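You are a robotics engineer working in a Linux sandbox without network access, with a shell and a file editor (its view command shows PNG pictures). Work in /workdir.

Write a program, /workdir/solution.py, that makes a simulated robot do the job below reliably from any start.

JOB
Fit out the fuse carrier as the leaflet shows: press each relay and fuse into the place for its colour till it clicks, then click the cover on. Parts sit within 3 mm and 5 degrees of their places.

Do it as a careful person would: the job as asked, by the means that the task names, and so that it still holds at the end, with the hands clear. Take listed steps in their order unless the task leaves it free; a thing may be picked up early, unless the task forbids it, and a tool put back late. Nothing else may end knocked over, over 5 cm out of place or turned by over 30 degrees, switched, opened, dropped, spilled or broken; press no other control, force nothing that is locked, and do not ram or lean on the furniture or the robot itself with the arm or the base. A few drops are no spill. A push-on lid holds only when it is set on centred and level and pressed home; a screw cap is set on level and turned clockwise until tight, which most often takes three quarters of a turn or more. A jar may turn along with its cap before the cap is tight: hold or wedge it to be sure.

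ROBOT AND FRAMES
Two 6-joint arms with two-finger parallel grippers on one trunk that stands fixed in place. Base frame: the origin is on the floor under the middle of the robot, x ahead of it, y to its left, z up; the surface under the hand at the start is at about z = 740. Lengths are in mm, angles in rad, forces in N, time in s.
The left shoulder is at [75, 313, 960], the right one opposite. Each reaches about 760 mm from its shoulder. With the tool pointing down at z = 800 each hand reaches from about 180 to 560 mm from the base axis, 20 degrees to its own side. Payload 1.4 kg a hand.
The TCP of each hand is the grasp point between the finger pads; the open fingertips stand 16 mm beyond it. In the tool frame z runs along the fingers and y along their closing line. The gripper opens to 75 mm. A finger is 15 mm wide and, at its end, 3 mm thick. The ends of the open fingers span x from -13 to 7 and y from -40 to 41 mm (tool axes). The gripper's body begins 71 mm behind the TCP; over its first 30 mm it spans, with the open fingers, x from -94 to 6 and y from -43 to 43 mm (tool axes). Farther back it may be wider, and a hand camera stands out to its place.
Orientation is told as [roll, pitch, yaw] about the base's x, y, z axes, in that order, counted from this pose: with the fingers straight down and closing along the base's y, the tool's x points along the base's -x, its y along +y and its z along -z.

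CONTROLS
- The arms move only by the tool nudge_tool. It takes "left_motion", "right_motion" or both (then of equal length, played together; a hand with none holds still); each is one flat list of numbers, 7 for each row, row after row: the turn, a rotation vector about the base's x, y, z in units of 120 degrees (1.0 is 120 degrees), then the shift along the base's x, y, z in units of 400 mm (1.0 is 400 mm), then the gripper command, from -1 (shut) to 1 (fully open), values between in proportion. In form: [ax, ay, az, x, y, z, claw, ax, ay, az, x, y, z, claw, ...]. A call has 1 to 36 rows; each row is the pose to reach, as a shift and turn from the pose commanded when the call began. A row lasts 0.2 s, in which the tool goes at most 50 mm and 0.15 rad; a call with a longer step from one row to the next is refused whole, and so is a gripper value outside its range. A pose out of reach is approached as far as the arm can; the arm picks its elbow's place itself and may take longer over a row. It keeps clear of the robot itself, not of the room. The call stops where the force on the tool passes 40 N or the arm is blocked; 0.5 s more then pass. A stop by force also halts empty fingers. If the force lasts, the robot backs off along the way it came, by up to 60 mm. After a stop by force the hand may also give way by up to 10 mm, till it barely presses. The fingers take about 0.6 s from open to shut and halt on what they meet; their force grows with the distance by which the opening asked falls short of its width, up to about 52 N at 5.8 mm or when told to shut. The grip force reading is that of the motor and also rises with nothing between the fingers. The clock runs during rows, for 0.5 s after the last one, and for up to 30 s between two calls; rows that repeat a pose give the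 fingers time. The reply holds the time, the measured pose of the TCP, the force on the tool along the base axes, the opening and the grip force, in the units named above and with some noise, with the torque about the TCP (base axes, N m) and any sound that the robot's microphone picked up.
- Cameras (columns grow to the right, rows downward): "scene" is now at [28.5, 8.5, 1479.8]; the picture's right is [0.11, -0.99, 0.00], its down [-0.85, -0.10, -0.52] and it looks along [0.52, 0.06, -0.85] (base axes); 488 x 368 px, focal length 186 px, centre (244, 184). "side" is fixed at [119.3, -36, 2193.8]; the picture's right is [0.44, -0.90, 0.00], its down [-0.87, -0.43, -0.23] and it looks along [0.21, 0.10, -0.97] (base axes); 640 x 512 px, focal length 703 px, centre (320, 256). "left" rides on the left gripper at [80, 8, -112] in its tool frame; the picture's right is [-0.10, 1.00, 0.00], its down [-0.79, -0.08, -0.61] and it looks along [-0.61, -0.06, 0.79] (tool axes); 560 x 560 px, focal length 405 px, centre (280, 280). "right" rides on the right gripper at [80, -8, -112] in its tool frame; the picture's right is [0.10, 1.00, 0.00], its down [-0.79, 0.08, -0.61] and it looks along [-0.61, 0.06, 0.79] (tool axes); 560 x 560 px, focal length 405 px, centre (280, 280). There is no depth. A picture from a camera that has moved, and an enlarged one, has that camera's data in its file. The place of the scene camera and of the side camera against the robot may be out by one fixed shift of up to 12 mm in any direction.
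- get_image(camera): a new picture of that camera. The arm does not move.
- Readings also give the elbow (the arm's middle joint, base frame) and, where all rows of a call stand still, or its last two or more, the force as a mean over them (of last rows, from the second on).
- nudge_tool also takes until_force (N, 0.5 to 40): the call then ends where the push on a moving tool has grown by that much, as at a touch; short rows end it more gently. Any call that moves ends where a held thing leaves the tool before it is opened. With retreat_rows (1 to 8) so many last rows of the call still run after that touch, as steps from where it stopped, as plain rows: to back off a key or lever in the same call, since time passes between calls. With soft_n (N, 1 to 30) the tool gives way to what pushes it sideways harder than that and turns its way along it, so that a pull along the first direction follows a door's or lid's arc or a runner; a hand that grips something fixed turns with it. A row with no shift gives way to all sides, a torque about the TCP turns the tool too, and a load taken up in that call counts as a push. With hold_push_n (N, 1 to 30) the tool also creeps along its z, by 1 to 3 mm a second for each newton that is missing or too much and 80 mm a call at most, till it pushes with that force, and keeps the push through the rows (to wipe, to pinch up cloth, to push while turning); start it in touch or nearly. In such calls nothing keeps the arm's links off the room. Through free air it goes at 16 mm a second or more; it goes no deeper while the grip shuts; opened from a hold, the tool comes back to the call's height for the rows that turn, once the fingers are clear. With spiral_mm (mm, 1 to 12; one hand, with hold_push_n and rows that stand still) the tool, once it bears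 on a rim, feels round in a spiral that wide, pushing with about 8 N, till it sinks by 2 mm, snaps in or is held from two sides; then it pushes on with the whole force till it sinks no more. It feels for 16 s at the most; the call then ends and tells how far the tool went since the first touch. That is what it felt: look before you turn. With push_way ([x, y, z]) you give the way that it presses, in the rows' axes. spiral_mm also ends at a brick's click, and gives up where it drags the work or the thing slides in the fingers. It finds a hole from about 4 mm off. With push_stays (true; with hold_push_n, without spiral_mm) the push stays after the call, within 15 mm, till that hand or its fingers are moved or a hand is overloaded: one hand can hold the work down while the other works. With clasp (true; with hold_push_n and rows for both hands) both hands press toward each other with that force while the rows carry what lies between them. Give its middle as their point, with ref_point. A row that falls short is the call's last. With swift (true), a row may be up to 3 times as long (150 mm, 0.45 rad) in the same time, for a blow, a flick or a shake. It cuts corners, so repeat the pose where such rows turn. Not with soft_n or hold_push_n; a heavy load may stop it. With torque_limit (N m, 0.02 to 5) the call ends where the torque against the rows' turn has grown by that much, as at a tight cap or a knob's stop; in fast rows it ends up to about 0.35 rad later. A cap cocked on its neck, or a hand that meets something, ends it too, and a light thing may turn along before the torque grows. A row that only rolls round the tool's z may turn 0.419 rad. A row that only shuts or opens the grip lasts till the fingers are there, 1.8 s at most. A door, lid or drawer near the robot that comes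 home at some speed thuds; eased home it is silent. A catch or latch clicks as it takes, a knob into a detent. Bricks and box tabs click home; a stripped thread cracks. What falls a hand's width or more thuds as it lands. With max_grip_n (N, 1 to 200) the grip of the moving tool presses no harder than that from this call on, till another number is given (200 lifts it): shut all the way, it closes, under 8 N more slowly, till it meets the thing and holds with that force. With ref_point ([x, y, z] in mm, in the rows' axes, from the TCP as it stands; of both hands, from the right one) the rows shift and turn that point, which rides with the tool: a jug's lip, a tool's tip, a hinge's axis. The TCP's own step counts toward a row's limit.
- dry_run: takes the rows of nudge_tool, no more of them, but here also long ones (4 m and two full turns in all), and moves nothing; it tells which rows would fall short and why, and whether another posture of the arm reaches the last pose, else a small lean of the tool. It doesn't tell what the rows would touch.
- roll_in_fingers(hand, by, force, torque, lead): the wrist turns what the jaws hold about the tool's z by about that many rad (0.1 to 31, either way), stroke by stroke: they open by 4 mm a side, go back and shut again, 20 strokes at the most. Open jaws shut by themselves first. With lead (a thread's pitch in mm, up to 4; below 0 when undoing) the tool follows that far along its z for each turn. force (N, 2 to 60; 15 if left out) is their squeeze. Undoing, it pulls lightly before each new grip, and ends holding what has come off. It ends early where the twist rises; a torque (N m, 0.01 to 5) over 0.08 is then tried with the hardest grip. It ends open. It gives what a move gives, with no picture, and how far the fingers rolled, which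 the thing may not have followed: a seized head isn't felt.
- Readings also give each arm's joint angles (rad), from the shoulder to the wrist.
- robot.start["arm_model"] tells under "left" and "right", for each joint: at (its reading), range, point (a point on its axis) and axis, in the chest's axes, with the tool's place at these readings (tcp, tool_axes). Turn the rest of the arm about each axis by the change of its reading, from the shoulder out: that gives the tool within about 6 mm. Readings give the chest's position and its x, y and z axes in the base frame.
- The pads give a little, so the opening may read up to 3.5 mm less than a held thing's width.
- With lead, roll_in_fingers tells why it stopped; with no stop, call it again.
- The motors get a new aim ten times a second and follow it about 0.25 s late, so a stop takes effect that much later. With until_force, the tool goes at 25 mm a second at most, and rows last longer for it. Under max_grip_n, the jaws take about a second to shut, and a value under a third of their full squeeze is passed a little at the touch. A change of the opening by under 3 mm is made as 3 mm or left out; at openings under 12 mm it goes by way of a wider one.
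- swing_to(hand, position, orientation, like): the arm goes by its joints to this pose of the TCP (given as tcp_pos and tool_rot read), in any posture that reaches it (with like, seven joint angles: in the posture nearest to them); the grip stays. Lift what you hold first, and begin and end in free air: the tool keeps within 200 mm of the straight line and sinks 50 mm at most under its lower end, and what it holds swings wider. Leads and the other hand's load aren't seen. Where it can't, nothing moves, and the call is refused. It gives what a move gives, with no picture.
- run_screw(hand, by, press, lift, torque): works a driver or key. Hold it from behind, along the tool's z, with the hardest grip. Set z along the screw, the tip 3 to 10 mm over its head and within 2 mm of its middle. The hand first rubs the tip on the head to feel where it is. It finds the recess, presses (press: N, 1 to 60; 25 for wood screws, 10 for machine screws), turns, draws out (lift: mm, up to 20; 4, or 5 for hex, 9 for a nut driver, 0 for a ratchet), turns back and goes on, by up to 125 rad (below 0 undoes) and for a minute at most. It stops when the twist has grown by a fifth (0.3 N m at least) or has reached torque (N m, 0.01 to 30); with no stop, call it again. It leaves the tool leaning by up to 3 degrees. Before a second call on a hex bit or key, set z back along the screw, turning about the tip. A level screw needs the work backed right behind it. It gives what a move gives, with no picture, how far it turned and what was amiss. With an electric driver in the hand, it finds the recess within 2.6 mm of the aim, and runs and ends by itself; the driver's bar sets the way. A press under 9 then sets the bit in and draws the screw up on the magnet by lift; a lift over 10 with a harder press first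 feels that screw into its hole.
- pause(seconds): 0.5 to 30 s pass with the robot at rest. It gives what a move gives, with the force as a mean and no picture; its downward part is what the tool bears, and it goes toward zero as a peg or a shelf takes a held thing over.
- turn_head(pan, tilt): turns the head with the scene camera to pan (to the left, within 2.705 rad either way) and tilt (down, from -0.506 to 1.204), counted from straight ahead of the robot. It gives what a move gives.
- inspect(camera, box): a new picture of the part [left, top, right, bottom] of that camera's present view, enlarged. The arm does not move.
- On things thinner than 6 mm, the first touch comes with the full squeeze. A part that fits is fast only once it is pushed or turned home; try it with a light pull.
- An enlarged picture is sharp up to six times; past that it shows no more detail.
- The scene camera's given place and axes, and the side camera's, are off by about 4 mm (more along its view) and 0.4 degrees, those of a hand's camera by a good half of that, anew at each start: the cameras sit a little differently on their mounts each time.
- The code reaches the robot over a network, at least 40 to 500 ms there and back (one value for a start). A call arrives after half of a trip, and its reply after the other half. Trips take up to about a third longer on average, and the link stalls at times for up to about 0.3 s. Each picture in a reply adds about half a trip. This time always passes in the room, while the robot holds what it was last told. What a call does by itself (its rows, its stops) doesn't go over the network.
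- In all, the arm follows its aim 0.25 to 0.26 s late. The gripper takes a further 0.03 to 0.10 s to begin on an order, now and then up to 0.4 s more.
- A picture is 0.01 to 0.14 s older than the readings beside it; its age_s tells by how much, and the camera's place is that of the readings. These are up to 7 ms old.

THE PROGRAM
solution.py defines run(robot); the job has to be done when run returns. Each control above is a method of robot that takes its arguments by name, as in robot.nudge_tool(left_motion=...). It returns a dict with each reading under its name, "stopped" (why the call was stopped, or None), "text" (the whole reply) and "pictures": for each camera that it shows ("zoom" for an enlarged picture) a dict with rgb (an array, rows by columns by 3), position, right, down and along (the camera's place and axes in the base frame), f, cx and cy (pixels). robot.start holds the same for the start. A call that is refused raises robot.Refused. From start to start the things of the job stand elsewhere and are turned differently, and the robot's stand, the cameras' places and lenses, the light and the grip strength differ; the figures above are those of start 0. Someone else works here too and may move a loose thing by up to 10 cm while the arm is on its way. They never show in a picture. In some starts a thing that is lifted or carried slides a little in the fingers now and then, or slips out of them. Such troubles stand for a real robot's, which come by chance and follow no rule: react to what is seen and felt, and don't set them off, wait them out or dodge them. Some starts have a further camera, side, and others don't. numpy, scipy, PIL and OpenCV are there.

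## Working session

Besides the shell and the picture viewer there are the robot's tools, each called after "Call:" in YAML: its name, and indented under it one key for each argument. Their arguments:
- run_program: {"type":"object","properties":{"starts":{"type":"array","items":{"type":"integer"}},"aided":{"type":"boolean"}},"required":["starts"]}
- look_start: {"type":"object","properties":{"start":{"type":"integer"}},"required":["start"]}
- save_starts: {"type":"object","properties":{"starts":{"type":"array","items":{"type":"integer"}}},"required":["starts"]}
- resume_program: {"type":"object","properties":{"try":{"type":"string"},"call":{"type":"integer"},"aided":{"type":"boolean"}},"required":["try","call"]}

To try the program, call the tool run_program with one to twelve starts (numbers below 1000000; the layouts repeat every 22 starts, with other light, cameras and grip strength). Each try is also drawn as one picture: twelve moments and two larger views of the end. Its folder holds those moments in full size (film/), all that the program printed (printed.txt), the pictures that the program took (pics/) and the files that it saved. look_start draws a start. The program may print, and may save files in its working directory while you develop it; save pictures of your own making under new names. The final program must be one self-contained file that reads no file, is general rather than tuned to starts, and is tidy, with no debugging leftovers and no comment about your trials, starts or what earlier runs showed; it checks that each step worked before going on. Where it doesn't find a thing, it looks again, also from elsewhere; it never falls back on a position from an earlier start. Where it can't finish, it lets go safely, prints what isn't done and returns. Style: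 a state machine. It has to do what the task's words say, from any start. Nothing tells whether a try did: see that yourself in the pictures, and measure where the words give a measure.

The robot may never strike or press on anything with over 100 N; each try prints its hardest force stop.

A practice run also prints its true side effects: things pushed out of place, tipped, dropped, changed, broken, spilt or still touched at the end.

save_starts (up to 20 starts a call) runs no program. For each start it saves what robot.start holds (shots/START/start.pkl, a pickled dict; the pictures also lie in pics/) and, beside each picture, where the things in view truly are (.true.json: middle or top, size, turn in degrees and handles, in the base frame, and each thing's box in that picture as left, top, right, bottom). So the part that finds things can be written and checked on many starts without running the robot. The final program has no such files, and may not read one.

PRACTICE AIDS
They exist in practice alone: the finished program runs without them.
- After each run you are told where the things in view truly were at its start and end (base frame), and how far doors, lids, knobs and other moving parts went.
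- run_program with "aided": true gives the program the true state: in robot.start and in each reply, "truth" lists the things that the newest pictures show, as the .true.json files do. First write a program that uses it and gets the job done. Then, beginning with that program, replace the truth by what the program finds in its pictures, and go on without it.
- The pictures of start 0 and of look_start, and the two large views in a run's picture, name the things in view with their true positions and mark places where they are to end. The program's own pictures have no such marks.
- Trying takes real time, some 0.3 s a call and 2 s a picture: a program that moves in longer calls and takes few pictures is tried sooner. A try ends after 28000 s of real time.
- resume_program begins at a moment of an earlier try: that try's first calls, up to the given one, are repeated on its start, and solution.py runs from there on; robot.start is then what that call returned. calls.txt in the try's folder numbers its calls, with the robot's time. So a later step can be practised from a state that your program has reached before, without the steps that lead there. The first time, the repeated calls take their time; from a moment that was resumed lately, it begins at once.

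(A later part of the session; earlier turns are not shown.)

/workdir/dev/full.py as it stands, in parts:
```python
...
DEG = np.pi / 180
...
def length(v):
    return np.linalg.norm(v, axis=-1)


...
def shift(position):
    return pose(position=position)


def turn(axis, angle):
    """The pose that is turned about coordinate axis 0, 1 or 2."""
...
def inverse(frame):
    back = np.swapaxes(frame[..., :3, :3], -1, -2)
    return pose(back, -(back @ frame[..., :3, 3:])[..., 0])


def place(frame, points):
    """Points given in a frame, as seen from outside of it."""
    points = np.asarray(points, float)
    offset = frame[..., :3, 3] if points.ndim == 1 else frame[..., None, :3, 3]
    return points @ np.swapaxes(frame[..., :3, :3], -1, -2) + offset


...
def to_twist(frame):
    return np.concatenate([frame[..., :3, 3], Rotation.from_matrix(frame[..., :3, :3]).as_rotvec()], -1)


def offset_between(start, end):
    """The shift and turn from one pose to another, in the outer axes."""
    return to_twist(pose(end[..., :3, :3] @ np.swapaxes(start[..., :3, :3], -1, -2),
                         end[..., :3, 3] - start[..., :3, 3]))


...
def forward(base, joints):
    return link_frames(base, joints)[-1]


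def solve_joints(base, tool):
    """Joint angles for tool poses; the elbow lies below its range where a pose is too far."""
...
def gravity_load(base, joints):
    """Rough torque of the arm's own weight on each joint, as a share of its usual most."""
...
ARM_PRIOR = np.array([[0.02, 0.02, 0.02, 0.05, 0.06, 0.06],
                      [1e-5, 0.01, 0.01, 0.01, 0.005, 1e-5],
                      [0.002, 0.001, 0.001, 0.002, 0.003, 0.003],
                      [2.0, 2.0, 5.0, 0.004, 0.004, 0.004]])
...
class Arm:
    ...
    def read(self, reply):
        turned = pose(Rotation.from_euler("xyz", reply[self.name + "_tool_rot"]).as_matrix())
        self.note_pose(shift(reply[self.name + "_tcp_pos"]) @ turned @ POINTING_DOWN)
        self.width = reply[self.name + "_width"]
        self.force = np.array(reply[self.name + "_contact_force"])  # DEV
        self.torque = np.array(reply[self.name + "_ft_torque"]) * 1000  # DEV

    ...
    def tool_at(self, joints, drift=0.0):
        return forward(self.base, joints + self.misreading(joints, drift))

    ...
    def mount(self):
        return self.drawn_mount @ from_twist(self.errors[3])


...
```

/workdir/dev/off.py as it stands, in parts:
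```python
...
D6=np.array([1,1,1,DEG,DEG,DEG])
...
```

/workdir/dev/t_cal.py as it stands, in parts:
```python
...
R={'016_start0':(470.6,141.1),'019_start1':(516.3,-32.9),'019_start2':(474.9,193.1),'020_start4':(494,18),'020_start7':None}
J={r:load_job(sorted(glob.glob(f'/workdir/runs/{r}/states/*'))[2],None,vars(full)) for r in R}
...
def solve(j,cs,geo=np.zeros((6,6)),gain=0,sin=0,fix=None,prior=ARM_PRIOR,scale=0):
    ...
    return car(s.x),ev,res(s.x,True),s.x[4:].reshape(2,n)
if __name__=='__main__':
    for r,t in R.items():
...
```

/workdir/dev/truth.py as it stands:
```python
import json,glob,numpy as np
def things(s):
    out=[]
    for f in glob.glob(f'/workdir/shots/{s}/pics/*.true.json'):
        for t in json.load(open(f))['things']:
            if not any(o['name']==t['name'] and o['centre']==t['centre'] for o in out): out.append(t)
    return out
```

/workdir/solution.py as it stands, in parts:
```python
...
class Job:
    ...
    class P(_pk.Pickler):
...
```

```bash
cd /workdir/dev; python3 - <<'E'
from t_cal import *
for r,j in J.items():
    cal=j.calibration
    for a in j.rig.arms:
        M=np.array([to_twist(inverse(cal.carrier)@a.tool_at(q,d)@a.mount@s)/D6 for q,d,s in cal.sightings[a.name]])
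        print(r,a.name,length(M[:,:3]).round(1), M[length(M[:,:3]).argmax()])
E
grep -E "carrier" ../runs/020_start4/log.txt | head -32 | cut -c1-90; sed -n 60,140p ../src/d_carrier.py
```

```text
016_start0 left [1.  0.7 0.6 1.6 0.7 0.8 0.8 0.7 1.2 0.3 0.2 0.6] [-1.34  0.8   0.51 -0.17 -0.14  0.33]
016_start0 right [0.7 1.  1.  1.1 0.5 1.4 1.4 1.8 1.1 1.  1.  1.1] [-1.52 -0.26 -0.92  0.03  0.18  0.07]
019_start1 left [1.2 1.2 0.9 1.3 0.6 1.1 1.8 1.  1.1 1.6 0.5 1.7] [ 0.06 -0.2   1.75 -0.39 -0.03  0.24]
019_start1 right [ 0.8  1.   0.5  0.8  1.2  0.7  0.9  1.4  0.7  0.3  0.8 54.9] [54.87  0.18  0.05 -0.18  0.07  0.06]
019_start2 left [ 1.   0.8  0.6  1.   1.2  0.8  0.2  1.4  1.   0.4  1.  55.3] [-55.3    0.09  -0.26  -0.05  -0.04  -0.01]
019_start2 right [0.6 1.2 0.2 1.9 1.  1.1 0.5 4.9 0.8 0.6 2.8 0.3] [-2.34 -4.32 -0.17  0.32 -0.09  0.35]
020_start4 left [ 1.6  0.6  0.8  1.6  1.4  1.   0.5  0.7 56.4  1.1  0.3  1.2] [56.32 -1.73  0.99 -0.19 -0.2   0.07]
020_start4 right [2.1 3.3 1.9 2.1 1.6 1.1 1.5 1.3 4.6 0.8 2.8 2.8] [-2.08  4.1   0.39  0.16 -0.18  0.65]
020_start7 left [1.1 0.7 0.8 1.3 0.6 0.7 0.6 0.9 1.1 1.  0.8 0.2] [-0.87  0.69  0.6  -0.19 -0.07  0.37]
020_start7 right [1.  1.2 0.4 1.9 1.7 1.  1.6 0.8 0.6 1.1 1.1 1. ] [-1.8  -0.08 -0.69  0.07 -0.02  0.16]
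c8 v2 5s   carrier scene 428 484 [-2.04 -0.05 2.84 0.13 0.24 0.63]
c9 v3 6s   carrier scene 438 484 [-1.94 -0.04 2.8 0.16 0.26 0.07]
c28 v6 29s   carrier left 389 418 [ 2.76 -2.14 -6.5 -1.25 0.41 0.27]
c30 v7 32s   carrier left 411 484 [ 0.22 0.34 -0.61 0.13 -0. 0.2 ]
c32 v8 35s   carrier left 377 411 [ 0.97 -0.36 -1.43 0.23 -0.08 0.11]
c34 v9 38s   carrier left 436 473 [-1.15 0.97 1.5 -0.31 -0.05 0.25]
c36 v10 40s   carrier left 464 484 [-0.27 -2.9 -1.6 -0.21 -0.21 -0.04]
c38 v11 43s   carrier left 326 384 [-0.34 -0.17 0.03 -0.1 0.13 -0.42]
c40 v12 45s   carrier left 336 399 [-0.73 -0.42 0.69 -0.08 0.23 0.2 ]
c42 v13 48s   carrier left 399 437 [-0.09 -0.11 0.52 -0.45 0.09 -0.26]
c44 v14 50s   carrier left 334 371 [-0.37 0.57 1.58 -0.29 0.11 -0.09]
c46 v15 53s   carrier left 352 405 [ 0.51 0.35 -0.68 -0.16 -0.09 -0.19]
c48 v16 55s   carrier left 401 418 [-0.05 0.29 0.01 -0.11 0.25 -0.02]
c50 v17 58s   carrier left 414 451 [ 0.29 0.56 0.51 -0.4 -0.02 -0.13]
c54 v18 64s   carrier right 461 484 [ 2.72 3.62 -6.99 1.66 -4.28 -0.95]
c56 v19 67s   carrier right 422 454 [-0.62 -0.57 2.37 0.48 -0.15 -0.09]
c58 v20 70s   carrier right 430 461 [ 0.48 1.66 -2.63 0.28 -0.1 -0.4 ]
c60 v21 73s   carrier right 403 423 [ 0.92 0.89 -1.41 -0.01 0.04 0.1 ]
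c62 v22 75s   carrier right 422 467 [ 2.52 -1.57 -2.2 -0.14 0. -0.31]
c64 v23 78s   carrier right 444 455 [-0.25 1. -1.32 0.5 -0.14 0.18]
c66 v24 80s   carrier right 410 461 [-0.11 0.1 -0.15 0.09 0.26 -0.22]
c68 v25 83s   carrier right 415 443 [ 0.16 -0.13 -1.09 0.23 0.3 -0.09]
c70 v26 85s   carrier right 320 357 [-1.15 0.72 1.52 0.13 -0.52 0.86]
c72 v27 87s   carrier right 464 474 [-0.44 -0.68 0.67 0.09 -0.06 0.06]
c74 v28 89s   carrier right 406 455 [ 1.03 -0.66 3.05 -0.02 0.32 0.23]
c76 v29 92s   carrier right 329 381 [-0.01 0.08 0.12 0.45 -0.25 0.49]
c78 v30 95s   carrier scene 449 484 [ 0.24 0.41 -0.47 -0.1 0.11 0.79]
c110 v38 120s   carrier right 385 417 [-0.56 -3.23 -1.68 -0.1 -0.08 -0.51]
c118 v40 128s   carrier right 396 436 [-0.9 -2.82 -0.77 -0.2 -0.11 -0.28]
c128 v41 146s   carrier right 376 413 [-1.58 -1.69 -0.91 -0.09 0. -0.38]
c142 v43 166s   carrier left 270 353 [-0.11 0.95 0.3 -0.06 0.07 -0.13]
c153 v45 178s   carrier left 263 342 [-0.21 0.05 -0.06 -0.15 0.01 -0.19]
        warp = np.column_stack([linear, half - 0.5 - linear @ (half - 0.5)])
        ridges, shown = cv2.split(cv2.warpAffine(
            layers, warp, tuple(2 * half), flags=cv2.INTER_LINEAR | cv2.WARP_INVERSE_MAP))
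        agreement, energy, expected = (
            cv2.matchTemplate(a, b, cv2.TM_CCORR)
            for a, b in ((ridges, template), (ridges ** 2, np.ones_like(template)), (shown, template ** 2)))
        _, top, _, corner = cv2.minMaxLoc(agreement / np.sqrt((energy + 5) * (expected + 20)))
        if top > best[0]:
            best = (top, linear, linear @ (np.array(corner) - reach))
    points = PRINT_POINTS[::5]
    found = view.pixels(place(frame, vectors(*(points[:, :2] @ best[1].T + best[2]).T)))

    def errors(twist):
        return np.r_[(view.pixels(place(frame @ from_twist(twist), points)) - found).ravel(), twist[3:5] * 150]

    return frame @ from_twist(least_squares(errors, np.zeros(6)).x)


def match_print(view, frame, reach, hidden):
    """Look for each printed stroke up to `reach` mm to either side of where it should be."""
    steps = np.arange(-reach - 2, reach + 2.01, 0.1)
    sideways = np.cross(PRINT_DIRECTIONS, EZ)
    pixels = view.pixels(place(frame, PRINT_POINTS[:, None] + steps[:, None] * sideways[:, None]))
    profile = cv2.GaussianBlur(sample(view.rgb.min(-1).astype(np.float32), pixels), (21, 1), 3.5)
    flanks = np.where(PRINT_WIDTHS[:, None] > 1, np.maximum(profile[:, 2:-38], profile[:, 38:-2]),
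                      np.maximum(profile[:, 8:-32], profile[:, 32:-8]))
    ridge = profile[:, 20:-20] - flanks
    peak, rows = ridge.argmax(1), np.arange(len(ridge))
    height = ridge[rows, peak]
    good = view.shows(pixels).all(1) & ~hidden & (height > 8) & (peak > 0) & (peak < ridge.shape[1] - 1)
    window = np.arange(-15, 16)
    crest = profile[rows[:, None], peak[:, None] + 20 + window] - (profile[rows, peak + 20] - 0.6 * height)[:, None]
    crest = np.maximum(crest, 1e-6)
    offsets = steps[peak + 20] + 0.1 * (crest @ window) / crest.sum(1)
    found, normals = across(view, place(frame, PRINT_POINTS + offsets[:, None] * sideways),
                            PRINT_DIRECTIONS @ frame[:3, :3].T)
    return Matches(view, PRINT_POINTS[good], found[good], normals[good], np.ones(good.sum()))


def fit_carrier(view, frame, spread, blockers=(), reaches=(4, 4, 3, 2, 1.5, 1)):
    """The carrier's exact pose from its print, or None where the print doesn't bear it out."""
    def support(candidate):
        return (np.abs(match_print(view, candidate, 1, hidden).misses(candidate)) < 0.3).sum()

    expected = frame
    hidden = hidden_by(blockers, place(frame, PRINT_POINTS), view.eye)
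    for reach in reaches:
        matches = match_print(view, frame, reach, hidden)
        if len(matches.points) < 25:
            return None
        frame = fit_pose(frame, [matches], 0.35 * reach, expected, spread)
    visible = (view.shows(view.pixels(place(frame, PRINT_POINTS))) & ~hidden).sum()
    trace("  carrier", view.camera, support(frame), visible, offset_between(expected, frame) / [1, 1, 1, DEG, DEG, DEG])
    if support(frame) < max(25, 0.4 * visible):
        return None
    if not blockers:   # the print repeats, so the fit may be a whole relay's place out
        rivals = [frame @ shift(EX * way * RELAY_PITCH) for way in (0, -1, 1)]
        frame = max((fit_pose(r, [match_print(view, r, 1.5, hidden)], 0.5, r, spread) for r in rivals), key=support)
    return frame


def carrier_guesses(view, table):
    """Poses of the places that are dark and full of fine white print, best first."""
    x, y = np.meshgrid(np.arange(200, 900, 2.0), np.arange(-640, 640, 2.0))
    pixels = view.pixels(vectors(x, y, table + CARRIER_HEIGHT))
    grey = np.log(sample(view.rgb.max(-1).astype(np.float32), pixels) + 20)
    ground = cv2.morphologyEx(grey, cv2.MORPH_OPEN, np.ones((5, 5)))
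    seen = view.shows(pixels)
    dark = np.clip((np.median(grey[seen]) - ground) / 0.25 - 1, 0, 1) * seen
    printed = (dark * np.minimum(blur((grey - ground) * dark, 5), 0.06))[::2, ::2]
    x, y = x[::2, ::2], y[::2, ::2]
    offsets = vectors(*np.meshgrid(np.arange(-140, 141, 4.0), np.arange(-140, 141, 4.0)))
    yaws = np.arange(-180, 0, 3) * DEG
    tops = [(abs(place(turn(2, -yaw), offsets)[..., :2]) < CARRIER_HALF).all(-1) for yaw in yaws]
    scores = np.array([cv2.filter2D(printed, -1, top / top.sum(), borderType=cv2.BORDER_CONSTANT) for top in tops])
    for _ in range(4):
        k, row, column = np.unravel_index(scores.argmax(), scores.shape)
        yield shift((x[row, column], y[row, column], table + CARRIER_HEIGHT)) @ turn(2, yaws[k])
        scores[:, np.hypot(x - x[row, column], y - y[row, column]) < 60] = -np.inf
```

```bash
cd /workdir/dev; python3 - <<'E'
s=open('t_cal.py').read()
s=s.replace("def fk(","""for j in J.values():
    cal=j.calibration
    for a in j.rig.arms: cal.sightings[a.name]=[(q,d,s) for q,d,s in cal.sightings[a.name] if length(to_twist(inverse(cal.carrier)@a.tool_at(q,d)@a.mount@s)[:3])<20]
def fk(""")
s=s[:s.index("if __name__")]
open('t_cal.py','w').write(s)
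E
cat > t_cal2.py <<'E'
from t_cal import *
z=np.zeros((6,6))
def G(*items):
    g=z.copy()
    for i,k,v in items: g[i,k]=v
    return g
T=(0,slice(3,5),.008); P=ARM_PRIOR
def pr(i,k,f):
    p=P.copy(); p[i,k]*=f; return p
for name,k in dict(plain={},tilt=dict(geo=G(T)),tx=dict(geo=G((0,3,.008))),ty=dict(geo=G((0,4,.008))),t1=dict(geo=G(T,(1,[3,5],.005))),t2=dict(geo=G(T,(2,[3,5],.005))),t3=dict(geo=G(T,(3,[3,5],.005))),t45=dict(geo=G(T,(4,[4,5],.005),(5,[3,4],.005))),base=dict(geo=G(T,(0,slice(0,3),2))),link=dict(geo=G(T,(slice(2,5),2,1.5))),gain=dict(gain=.005,geo=G(T)),sin=dict(sin=.002,geo=G(T)),scale=dict(scale=.005,geo=G(T)),
    off=dict(geo=G(T),prior=pr(0,slice(0,6),.6)),sag=dict(geo=G(T),prior=pr(1,slice(0,6),.4)),play=dict(geo=G(T),prior=pr(2,slice(0,6),.4)),play2=dict(geo=G(T),prior=pr(2,slice(0,6),2))).items():
    o=[];E=0
    for r,t in R.items():
        C,ev,M,x=solve(J[r],**{'cs':[6,6,1,.01],**k}); E+=ev; o.append(f'{(C[:2,3]-(t or 0)).round(1)} ev{ev:.0f} {M[:,:3].std():.2f}')
        if name=='tilt': print('   ',r,x[:,24:26].ravel()*.008/DEG,'sag',(x[:,6:12]*P[1]*1e3).round(0)[:,1:5].tolist(),'play',(x[:,12:18]*P[2]*1e3).round(1).tolist())
    print(name,round(E),' | '.join(o))
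E
python3 t_cal2.py
```

```text
plain 1972 [3.4 2.6] ev344 0.57 | [2.2 9.9] ev352 0.56 | [4.8 7.9] ev411 0.82 | [-3.9 -7.7] ev544 1.05 | [524.4  -5.6] ev321 0.60
    016_start0 [ 0.22 -0.4  -0.74 -0.39] sag [[-6.0, 10.0, 5.0, 1.0], [5.0, 2.0, 9.0, 5.0]] play [[-2.7, -0.4, -0.0, -0.3, -1.3, 0.6], [-1.3, -0.4, -0.2, 0.1, 0.6, -0.9]]
    019_start1 [ 0.39 -0.84 -0.09 -0.2 ] sag [[5.0, -3.0, 2.0, -2.0], [8.0, 1.0, 1.0, 4.0]] play [[-2.0, -1.0, -0.0, -1.2, -3.6, -1.1], [-1.9, -0.2, 0.2, -0.7, -0.6, -1.0]]
    019_start2 [ 0.15 -0.47  0.05 -0.14] sag [[-1.0, 9.0, 8.0, 1.0], [9.0, -3.0, 12.0, 22.0]] play [[-1.6, -0.2, -0.3, -0.5, -1.0, 0.0], [1.4, 0.0, -0.4, -0.6, 2.2, -2.3]]
    020_start4 [ 0.24 -0.4  -0.15 -0.37] sag [[1.0, 8.0, 5.0, 1.0], [0.0, -12.0, -13.0, -3.0]] play [[-1.6, -0.3, -0.2, 0.0, -1.3, 1.3], [-1.3, -1.1, 0.6, 1.2, 1.2, 1.0]]
    020_start7 [ 0.28 -0.4  -0.33 -0.28] sag [[0.0, 2.0, 3.0, 4.0], [-1.0, 3.0, 3.0, 3.0]] play [[-1.7, -0.5, 0.5, -0.0, 0.4, 0.6], [-0.8, -0.9, -0.2, 0.0, -0.8, -0.5]]
tilt 1796 [2.6 2.7] ev283 0.37 | [ 1.2 10.2] ev290 0.40 | [4.8 7.5] ev408 0.80 | [-4.4 -7.7] ev519 1.02 | [523.7  -5.4] ev295 0.51
tx 1817 [2.6 2.7] ev287 0.38 | [ 1.3 10.4] ev302 0.42 | [4.8 7.7] ev409 0.81 | [-4.4 -7.7] ev522 1.03 | [523.7  -5.4] ev297 0.52
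ty 1807 [2.8 2.8] ev294 0.41 | [ 1.3 10. ] ev291 0.40 | [4.9 7.5] ev406 0.80 | [-4.3 -7.7] ev519 1.02 | [523.9  -5.5] ev297 0.52
t1 1802 [2.6 2.7] ev286 0.37 | [ 1.3 10.2] ev292 0.40 | [4.9 7.5] ev408 0.79 | [-4.4 -7.6] ev520 1.02 | [523.7  -5.4] ev296 0.51
t2 1809 [2.4 2.8] ev287 0.36 | [ 1.2 10.2] ev295 0.38 | [4.8 7.6] ev410 0.77 | [-4.4 -7.6] ev518 1.00 | [523.7  -5.5] ev299 0.50
t3 1817 [2.6 2.7] ev291 0.35 | [ 1.6 10.3] ev289 0.36 | [4.9 7.7] ev412 0.78 | [-4.3 -7.7] ev526 1.00 | [524.   -5.6] ev299 0.48
t45 1791 [2.6 3. ] ev289 0.37 | [ 1.3 10.2] ev290 0.39 | [4.8 7.8] ev406 0.77 | [-4.6 -8.1] ev507 0.99 | [523.9  -5.4] ev298 0.50
base 1776 [2.3 3.1] ev278 0.36 | [0.2 8.3] ev276 0.39 | [5.2 6.1] ev405 0.79 | [-4.4 -5.1] ev519 1.02 | [523.9  -5.6] ev298 0.51
link 1779 [3.  4.6] ev283 0.35 | [0.2 9.7] ev291 0.40 | [4.9 8.8] ev409 0.79 | [-6.1 -9.9] ev496 0.94 | [523.8  -5.7] ev300 0.51
gain 1828 [2.6 2.6] ev299 0.36 | [ 0.5 10. ] ev303 0.39 | [4.8 6.9] ev390 0.74 | [-4.8 -7.1] ev526 1.00 | [523.2  -5.5] ev310 0.50
sin 1783 [2.6 2.6] ev294 0.35 | [ 0.6 10.3] ev301 0.38 | [5. 7.] ev384 0.67 | [-4.8 -7.5] ev502 0.92 | [523.3  -5.6] ev303 0.48
scale 1769 [2.7 2.6] ev283 0.36 | [ 1.3 10.1] ev291 0.39 | [5.1 7.2] ev397 0.79 | [-4.3 -7.8] ev502 0.99 | [523.7  -5.5] ev296 0.51
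off 1786 [2.4 3.1] ev279 0.38 | [ 1.2 10.1] ev288 0.40 | [4.9 7.5] ev405 0.80 | [-4.7 -7.8] ev529 1.03 | [523.6  -5.2] ev286 0.51
sag 1823 [2.3 2.9] ev284 0.41 | [ 1.5 10.5] ev286 0.42 | [4.8 7.5] ev442 0.92 | [-4.3 -7.5] ev522 1.05 | [523.8  -5.5] ev289 0.52
play 1775 [2.2 3.1] ev279 0.40 | [ 1.  10.3] ev291 0.46 | [4.6 7.7] ev402 0.81 | [-4.6 -7.5] ev516 1.04 | [523.6  -5.3] ev287 0.53
play2 1854 [2.7 2.7] ev295 0.37 | [ 1.3 10.2] ev300 0.38 | [4.9 7.5] ev420 0.80 | [-4.4 -7.8] ev531 1.02 | [523.8  -5.5] ev308 0.51
```

```bash
cd /workdir/dev; cat > t_cal3.py <<'E'
from t_cal import *
z=np.zeros((6,6)); g=z.copy(); g[0,3:5]=.008
for r in ('020_start4','019_start2'):
    j=J[r]; C,ev,M,x=solve(j,[.1,.1,.1,.01],geo=g,fix=R[r]); n=len(j.calibration.sightings['left'])
    print(r,ev,x[1,:24].reshape(4,6))
    for (q,d,s),m in zip(j.calibration.sightings['right'],M[n:]): print(q,d.astype(int),m/D6,round(length(s[:3,3])))
for name,k in dict(sin=dict(sin=.01),gain=dict(gain=.02),sag=dict(prior=ARM_PRIOR*[[1],[4],[1],[1]]),mount=dict(prior=ARM_PRIOR*[[1],[1],[1],[3]]),sc=dict(scale=.02)).items():
    print(name,[round(solve(J[r],[6,6,1,.01],geo=g,**k)[1]) for r in R])
E
python3 t_cal3.py
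```

```text
020_start4 670.9131895217017 [[-1.25  3.92 -2.86  2.01  0.03 -0.77]
 [ 0.   -1.16 -1.05 -0.16 -1.94 -0.  ]
 [-0.83 -1.53 -0.03  0.08  0.59  0.51]
 [ 0.21 -0.03 -0.52  0.48 -1.38 -0.04]]
[0.26 0.71 1.03 1.21 0.54 0.76] [ 1  0  0 -1  1  1] [ 3.21 -0.25  0.52  0.33  0.62 -0.11] 346
[ 0.91  0.78  0.84  1.29 -0.33 -0.67] [ 1  1 -1  1  0  0] [ 3.02 -2.86  0.24  0.38 -0.05 -0.09] 329
[ 0.8   0.36  2.32 -0.36 -0.12 -1.91] [-1 -1  1 -1  1  0] [-2.78  0.89 -0.14  0.23 -0.21 -0.28] 225
[ 0.31  0.42  2.26 -0.35  0.53  1.89] [ 0  1 -1  1  1  1] [ 0.46 -0.65 -1.6   0.03  0.07  0.09] 251
[ 0.92  0.39  1.73  0.53 -0.5   1.77] [ 1  0  0  0 -1  0] [-0.75 -1.63  1.41  0.07 -0.56 -0.61] 290
[ 0.57  0.6   1.41  0.77  0.32 -1.75] [-1  1 -1  0  1 -1] [ 0.45  0.78 -0.54  0.36  0.74 -0.01] 243
[ 0.95  0.68  1.62  0.48 -0.42 -1.72] [ 1  0  1 -1  0  0] [-1.47 -1.86 -0.42  0.21 -0.03 -0.42] 206
[0.46 0.41 1.61 0.65 0.24 1.81] [ 0 -1  0  0  0  1] [ 1.32 -0.32  0.93 -0.2   0.35 -0.23] 297
[ 0.65  1.09  0.6   1.33 -0.22  1.93] [ 0  1 -1  1  0  1] [-0.69  2.05 -0.83  0.58 -0.02  0.47] 200
[ 0.71  0.37  1.7   0.47 -0.07  0.13] [ 1 -1  1 -1  1 -1] [-0.22 -0.39  0.97  0.26 -0.1  -0.1 ] 279
[ 0.81  0.85  1.09  1.01 -0.11 -1.72] [ 0  0  1 -1  0  0] [ 0.58 -2.73 -2.67  0.19  0.19  0.08] 213
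[0.42 1.02 0.83 1.12 0.28 1.61] [ 0  1 -1  1  1  0] [-0.35  0.89 -0.19  0.53  0.71  0.35] 211
019_start2 632.9274293134337 [[ 0.93 -3.03  3.06 -1.34 -0.32  0.61]
 [ 0.    1.65  0.05 -1.48  4.91 -0.  ]
 [ 1.15 -0.03 -0.25  0.22  0.59 -0.58]
 [ 0.56  0.1  -0.85  0.49 -0.89  2.15]]
[0.73 0.69 1.08 0.89 0.25 0.85] [ 1  0  0 -1  1  0] [-0.04 -0.41 -1.28 -0.27 -0.13  0.15] 351
[ 0.89  0.74  0.85  1.16 -0.04 -0.83] [ 1  0  0  1 -1  0] [ 0.74  1.17 -0.96 -0.08 -0.24  0.14] 375
[ 0.94  0.68  1.69  0.12 -0.05 -1.94] [ 1  0  1  0 -1 -1] [ 1.13 -0.58  1.14  0.01  0.17  0.18] 247
[0.59 0.79 1.62 0.02 0.49 1.88] [ 0  1 -1 -1  1  1] [ 1.02  0.42  0.68  0.1  -0.11 -0.03] 251
[ 0.99  1.16  0.64  0.99 -0.54  1.82] [ 1  1 -1  1 -1 -1] [-2.29  1.94  0.15 -0.59 -0.12  0.08] 217
[0.56 1.16 0.75 0.87 0.55 1.75] [-1  1  0 -1  1 -1] [-1.81  1.72  1.26 -0.28 -0.43 -0.09] 232
[ 1.04  1.03  0.9   0.88 -0.27 -1.91] [ 0 -1  1 -1 -1 -1] [-0.17  1.9  -0.1  -0.48 -0.13  0.13] 232
[ 0.58  1.15  0.7   1.01  0.83 -1.91] [-1  0  0  1  0  0] [-3.75 -2.62  0.15 -0.21 -0.78  0.32] 250
[0.79 0.69 1.43 0.42 0.02 1.68] [ 1  0 -1  0 -1  0] [-0.3  -1.43  0.02 -0.05 -0.07  0.21] 268
[ 0.96  0.62  1.56  0.25 -0.15 -0.17] [ 1 -1  1 -1  0 -1] [ 0.96 -0.17  0.26  0.01  0.24  0.21] 284
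[ 0.79  1.03  0.76  0.94 -0.    1.65] [ 0  1 -1  1  0  0] [ 1.29  4.18  0.09 -0.5  -0.21 -0.2 ] 242
[ 0.85  0.82  1.19  0.68  0.17 -1.87] [ 0 -1  1 -1  0 -1] [-0.53 -0.13 -0.   -0.14 -0.03  0.2 ] 249
sin [344, 349, 403, 523, 344]
gain [327, 329, 403, 549, 336]
sag [298, 307, 392, 533, 313]
mount [297, 312, 424, 535, 316]
sc [288, 296, 400, 504, 301]
```

```bash
cd /workdir/dev; cat > t_cal4.py <<'E'
from t_cal import *
# per-view joint errors implied by the true carrier pose, mount from the fit
g=np.zeros((6,6))
for r,yaw in (('020_start4',-88.1),('019_start2',-84.4),('019_start1',-86.1)):
    j=J[r]; C=shift((*R[r],780))@turn(2,yaw*DEG)
    for a in j.rig.arms[(r!='019_start1'):]:
        print(r,a.name, place(a.drawn_mount,j.calibration.fingertips[a.name]))
        for q,d,s in sorted(j.calibration.sightings[a.name],key=lambda t:t[0][2]):
            T=C@inverse(s)@inverse(a.mount); print(q,d.astype(int),gravity_load(a.base,q)[1:5],(1e3*(solve_joints(a.base,T)-q)).round(), offset_between(forward(a.base,q),T)[:3].round(1))
E
python3 t_cal4.py
```

```text
020_start4 right [ 5.71  0.29 16.45]
[ 0.65  1.09  0.6   1.33 -0.22  1.93] [ 0  1 -1  1  0  1] [1.11 0.84 0.11 0.18] [ -27.   78. -118.  139.    0.  -43.] [ -6.6 -22.1 -12.2]
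[0.42 1.02 0.83 1.12 0.28 1.61] [ 0  1 -1  1  1  0] [ 1.09  0.86  0.15 -0.23] [ -19.   82. -128.  147.   -6.  -42.] [ -6.5 -14.4 -10.7]
[ 0.91  0.78  0.84  1.29 -0.33 -0.67] [ 1  1 -1  1  0  0] [0.98 0.85 0.2  0.26] [ -30.   88. -124.  127.   -3.  -59.] [  8.1 -15.8  -7.4]
[0.26 0.71 1.03 1.21 0.54 0.76] [ 1  0  0 -1  1  1] [ 0.95  0.86  0.16 -0.43] [ -13.   88. -131.  138.   -4.  -39.] [-1.1 -7.8 -5.9]
[ 0.81  0.85  1.09  1.01 -0.11 -1.72] [ 0  0  1 -1  0  0] [1.02 0.86 0.17 0.09] [ -30.   74. -108.  128.   -4.  -57.] [  5.8 -16.9 -10.3]
[ 0.57  0.6   1.41  0.77  0.32 -1.75] [-1  1 -1  0  1 -1] [ 0.89  0.88  0.3  -0.25] [-18.  71. -99. 130.  -4. -52.] [  0.9 -10.7 -11.8]
[0.46 0.41 1.61 0.65 0.24 1.81] [ 0 -1  0  0  0  1] [ 0.78  0.9   0.4  -0.18] [-17.  69. -81. 108.  -3. -52.] [  1.   -8.6 -15.8]
[ 0.95  0.68  1.62  0.48 -0.42 -1.72] [ 1  0  1 -1  0  0] [0.9  0.8  0.31 0.32] [-37.  49. -52.  87.   1. -72.] [  9.8 -15.9 -13.3]
[ 0.71  0.37  1.7   0.47 -0.07  0.13] [ 1 -1  1 -1  1 -1] [0.77 0.92 0.5  0.05] [-30.  64. -69. 100.   6. -59.] [  5.1 -15.9 -14.2]
[ 0.92  0.39  1.73  0.53 -0.5   1.77] [ 1  0  0  0 -1  0] [0.76 0.88 0.4  0.36] [-38.  50. -41.  69.   7. -75.] [  7.1 -17.7 -18. ]
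[ 0.31  0.42  2.26 -0.35  0.53  1.89] [ 0  1 -1  1  1  1] [ 0.67  0.69  0.62 -0.29] [-24.  56. -77. 120.   6. -50.] [  7.4  -7.5 -17.8]
[ 0.8   0.36  2.32 -0.36 -0.12 -1.91] [-1 -1  1 -1  1  0] [0.63 0.69 0.65 0.07] [-38.  53. -50.  93.  21. -68.] [  7.9 -10.7 -21.3]
019_start2 right [ 4.24 -1.2  16.77]
[ 0.99  1.16  0.64  0.99 -0.54  1.82] [ 1  1 -1  1 -1 -1] [1.16 0.89 0.29 0.4 ] [  26.  -70.  138. -113.  -25.   56.] [-6.7  9.6  6.5]
[ 0.58  1.15  0.7   1.01  0.83 -1.91] [-1  0  0  1  0  0] [ 1.15  0.87  0.22 -0.6 ] [   8.  -74.  145. -137.  -30.   55.] [1.3 0.6 0.8]
[0.56 1.16 0.75 0.87 0.55 1.75] [-1  1  0 -1  1 -1] [ 1.16  0.89  0.29 -0.41] [  15.  -76.  153. -136.  -30.   50.] [-2.   4.2  0.8]
[ 0.79  1.03  0.76  0.94 -0.    1.65] [ 0  1 -1  1  0  0] [1.12 0.91 0.35 0.  ] [  27.  -75.  142. -122.  -31.   52.] [-5.8  9.   5.4]
[ 0.89  0.74  0.85  1.16 -0.04 -0.83] [ 1  0  0  1 -1  0] [0.98 0.88 0.34 0.03] [ 28. -45.  73. -80. -29.  60.] [-6.7  9.5  4.8]
[ 1.04  1.03  0.9   0.88 -0.27 -1.91] [ 0 -1  1 -1 -1 -1] [1.11 0.88 0.28 0.21] [ 29. -40.  76. -85. -30.  60.] [-9.   7.7  6.1]
[0.73 0.69 1.08 0.89 0.25 0.85] [ 1  0  0 -1  1  0] [ 0.97  0.92  0.41 -0.18] [ 26. -54.  87. -93. -35.  53.] [-4.7  8.6  4.6]
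[ 0.85  0.82  1.19  0.68  0.17 -1.87] [ 0 -1  1 -1  0 -1] [ 1.03  0.9   0.38 -0.12] [ 26. -41.  69. -83. -35.  58.] [-6.1  6.1  6.7]
[0.79 0.69 1.43 0.42 0.02 1.68] [ 1  0 -1  0 -1  0] [ 0.96  0.9   0.49 -0.01] [ 23. -39.  67. -81. -33.  51.] [-4.4  6.2  7.7]
[ 0.96  0.62  1.56  0.25 -0.15 -0.17] [ 1 -1  1 -1  0 -1] [0.92 0.91 0.57 0.09] [ 28. -28.  42. -62. -36.  55.] [-7.8  8.8  7.6]
[0.59 0.79 1.62 0.02 0.49 1.88] [ 0  1 -1 -1  1  1] [ 0.97  0.81  0.55 -0.3 ] [ 22. -41.  74. -91. -36.  50.] [-5.8  4.3  7.5]
[ 0.94  0.68  1.69  0.12 -0.05 -1.94] [ 1  0  1  0 -1 -1] [0.91 0.83 0.53 0.04] [ 30. -28.  45. -68. -37.  57.] [-8.2  4.9  9.1]
019_start1 left [ 6.48  0.86 13.33]
[-0.67  1.09  0.56  1.33 -0.13  1.77] [ 0  0 -1  0 -1  1] [1.11 0.84 0.14 0.11] [  18.   79. -131.  100.   -6.    1.] [ 1.2 10.1 -8.2]
[-0.99  1.25  0.57  1.25  0.59  1.5 ] [-1  0  1 -1  0 -1] [ 1.15  0.83  0.06 -0.47] [ 23.  42. -47.  44.  -7.  11.] [  5.9  11.8 -10.5]
[-0.33  0.81  0.89  1.17 -0.47 -0.88] [ 1  1 -1  1 -1  0] [1.01 0.87 0.23 0.37] [  9.  41. -59.  58.  -7.  -1.] [ 0.5  3.6 -3.6]
[-0.84  0.86  1.02  0.98  0.55 -1.76] [ 1  1  0  0  0 -1] [ 1.03  0.88  0.24 -0.42] [ 16.  24. -16.  28.  -8.  12.] [ 1.7  8.9 -9.8]
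[-0.86  0.61  1.13  1.11  0.31  0.69] [-1  0  0 -1  0  0] [ 0.9   0.88  0.25 -0.25] [ 19.  22.  -6.  24. -11.   7.] [ 2.   8.3 -9.1]
[-0.51  0.68  1.37  0.7  -0.1  -1.84] [ 1  1  0  0 -1 -1] [0.94 0.88 0.34 0.08] [ 14.  27. -30.  45.  -9.   6.] [ 0.1  6.5 -7.6]
[-0.75  0.67  1.47  0.57  0.04  1.69] [ 1 -1  1 -1 -1  0] [ 0.93  0.87  0.37 -0.03] [ 17.  31. -27.  44. -11.   8.] [  1.2   8.4 -11.2]
[-0.18  0.67  1.52  0.6  -0.75 -1.24] [ 0 -1  1  1 -1  0] [0.91 0.83 0.28 0.54] [  8.  30. -39.  51. -10.  -0.] [ 1.5  2.7 -3.3]
[-0.42  0.62  1.55  0.54 -0.6   1.77] [ 1 -1  1 -1 -1  1] [0.89 0.85 0.34 0.43] [ 11.  36. -46.  64. -10.   5.] [-0.7  4.4 -7.9]
[-1.02  0.54  1.66  0.52  0.6   1.68] [-1 -1  1 -1  0 -1] [ 0.84  0.84  0.34 -0.43] [ 23.  21.   4.   9. -14.  21.] [  5.3   9.2 -12.7]
[-0.57  0.51  2.06 -0.18  0.04 -1.98] [ 0  0  0  0 -1 -1] [ 0.76  0.75  0.6  -0.03] [ 25.  24. -20.  38. -21.  13.] [  2.7   8.7 -11.2]
[-0.86  0.54  2.19 -0.4   0.3   1.98] [ 0  1  0 -1  0  0] [ 0.73  0.66  0.64 -0.17] [ 25.  24. -14.  31. -27.  21.] [  4.4   6.9 -12.9]
019_start1 right [ 6.86  0.52 16.34]
[ 0.53  1.01  0.57  1.47 -0.15  1.79] [-1  1 -1  1  0  0] [1.06 0.82 0.08 0.12] [   2.  -81.  160. -105.    7.   53.] [-0.9  1.6 -0.6]
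[ 0.8   0.85  0.75  1.43 -0.34 -0.74] [ 1  1 -1  1  0  0] [1.   0.83 0.1  0.28] [  4. -38.  76. -58.   7.  61.] [-4.4  2.1 -3.4]
[ 0.61  0.89  1.05  1.08  0.07 -1.76] [ 1  1 -1  1  0  0] [ 1.03  0.84  0.1  -0.06] [ -2. -34.  67. -59.   7.  55.] [-2.5 -2.  -0.9]
[0.15 0.64 1.16 1.16 0.54 0.75] [ 1  1 -1 -1  0  0] [ 0.9   0.86  0.15 -0.43] [ -6. -37.  60. -50.   8.  48.] [-0.8 -0.3  1.8]
[ 0.94  0.65  1.5   0.79 -0.63 -1.53] [ 1  1 -1  1 -1  0] [0.89 0.81 0.16 0.49] [  4. -17.  39. -42.   7.  61.] [-4.3 -1.6 -3.3]
[0.36 0.6  1.53 0.72 0.15 1.79] [-1 -1  1  0  1  0] [ 0.87  0.84  0.25 -0.12] [ -1. -27.  49. -46.   8.  51.] [-0.5  0.3  1.7]
[ 0.74  0.53  1.58  0.69 -0.52  1.82] [ 1  0  0  0 -1  0] [0.84 0.85 0.28 0.39] [ -1. -23.  42. -40.   9.  54.] [-0.3  0.6  1.3]
[ 0.58  0.43  1.62  0.6  -0.08  0.03] [ 1  0  0  0  0 -1] [0.8  0.9  0.41 0.06] [ -1. -24.  39. -38.   8.  54.] [-2.5  1.9  0.8]
[ 0.38  0.48  1.64  0.68  0.37 -1.83] [ 1  1 -1  1 -1 -1] [ 0.81  0.85  0.29 -0.29] [ -5. -26.  39. -39.   8.  53.] [-2.5 -2.5  1.6]
[ 0.21  0.4   2.23 -0.17  0.45  1.9 ] [ 0  0  0 -1  0  0] [ 0.67  0.7   0.54 -0.28] [ -3. -20.  31. -35.  10.  47.] [-2.  -1.2  5.4]
[ 0.91  0.35  2.29 -0.13 -0.58 -1.86] [ 1  0  0  1 -1  0] [0.62 0.68 0.5  0.37] [  4. -12.  24. -32.   5.  56.] [-3.4 -1.6  0.1]
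```

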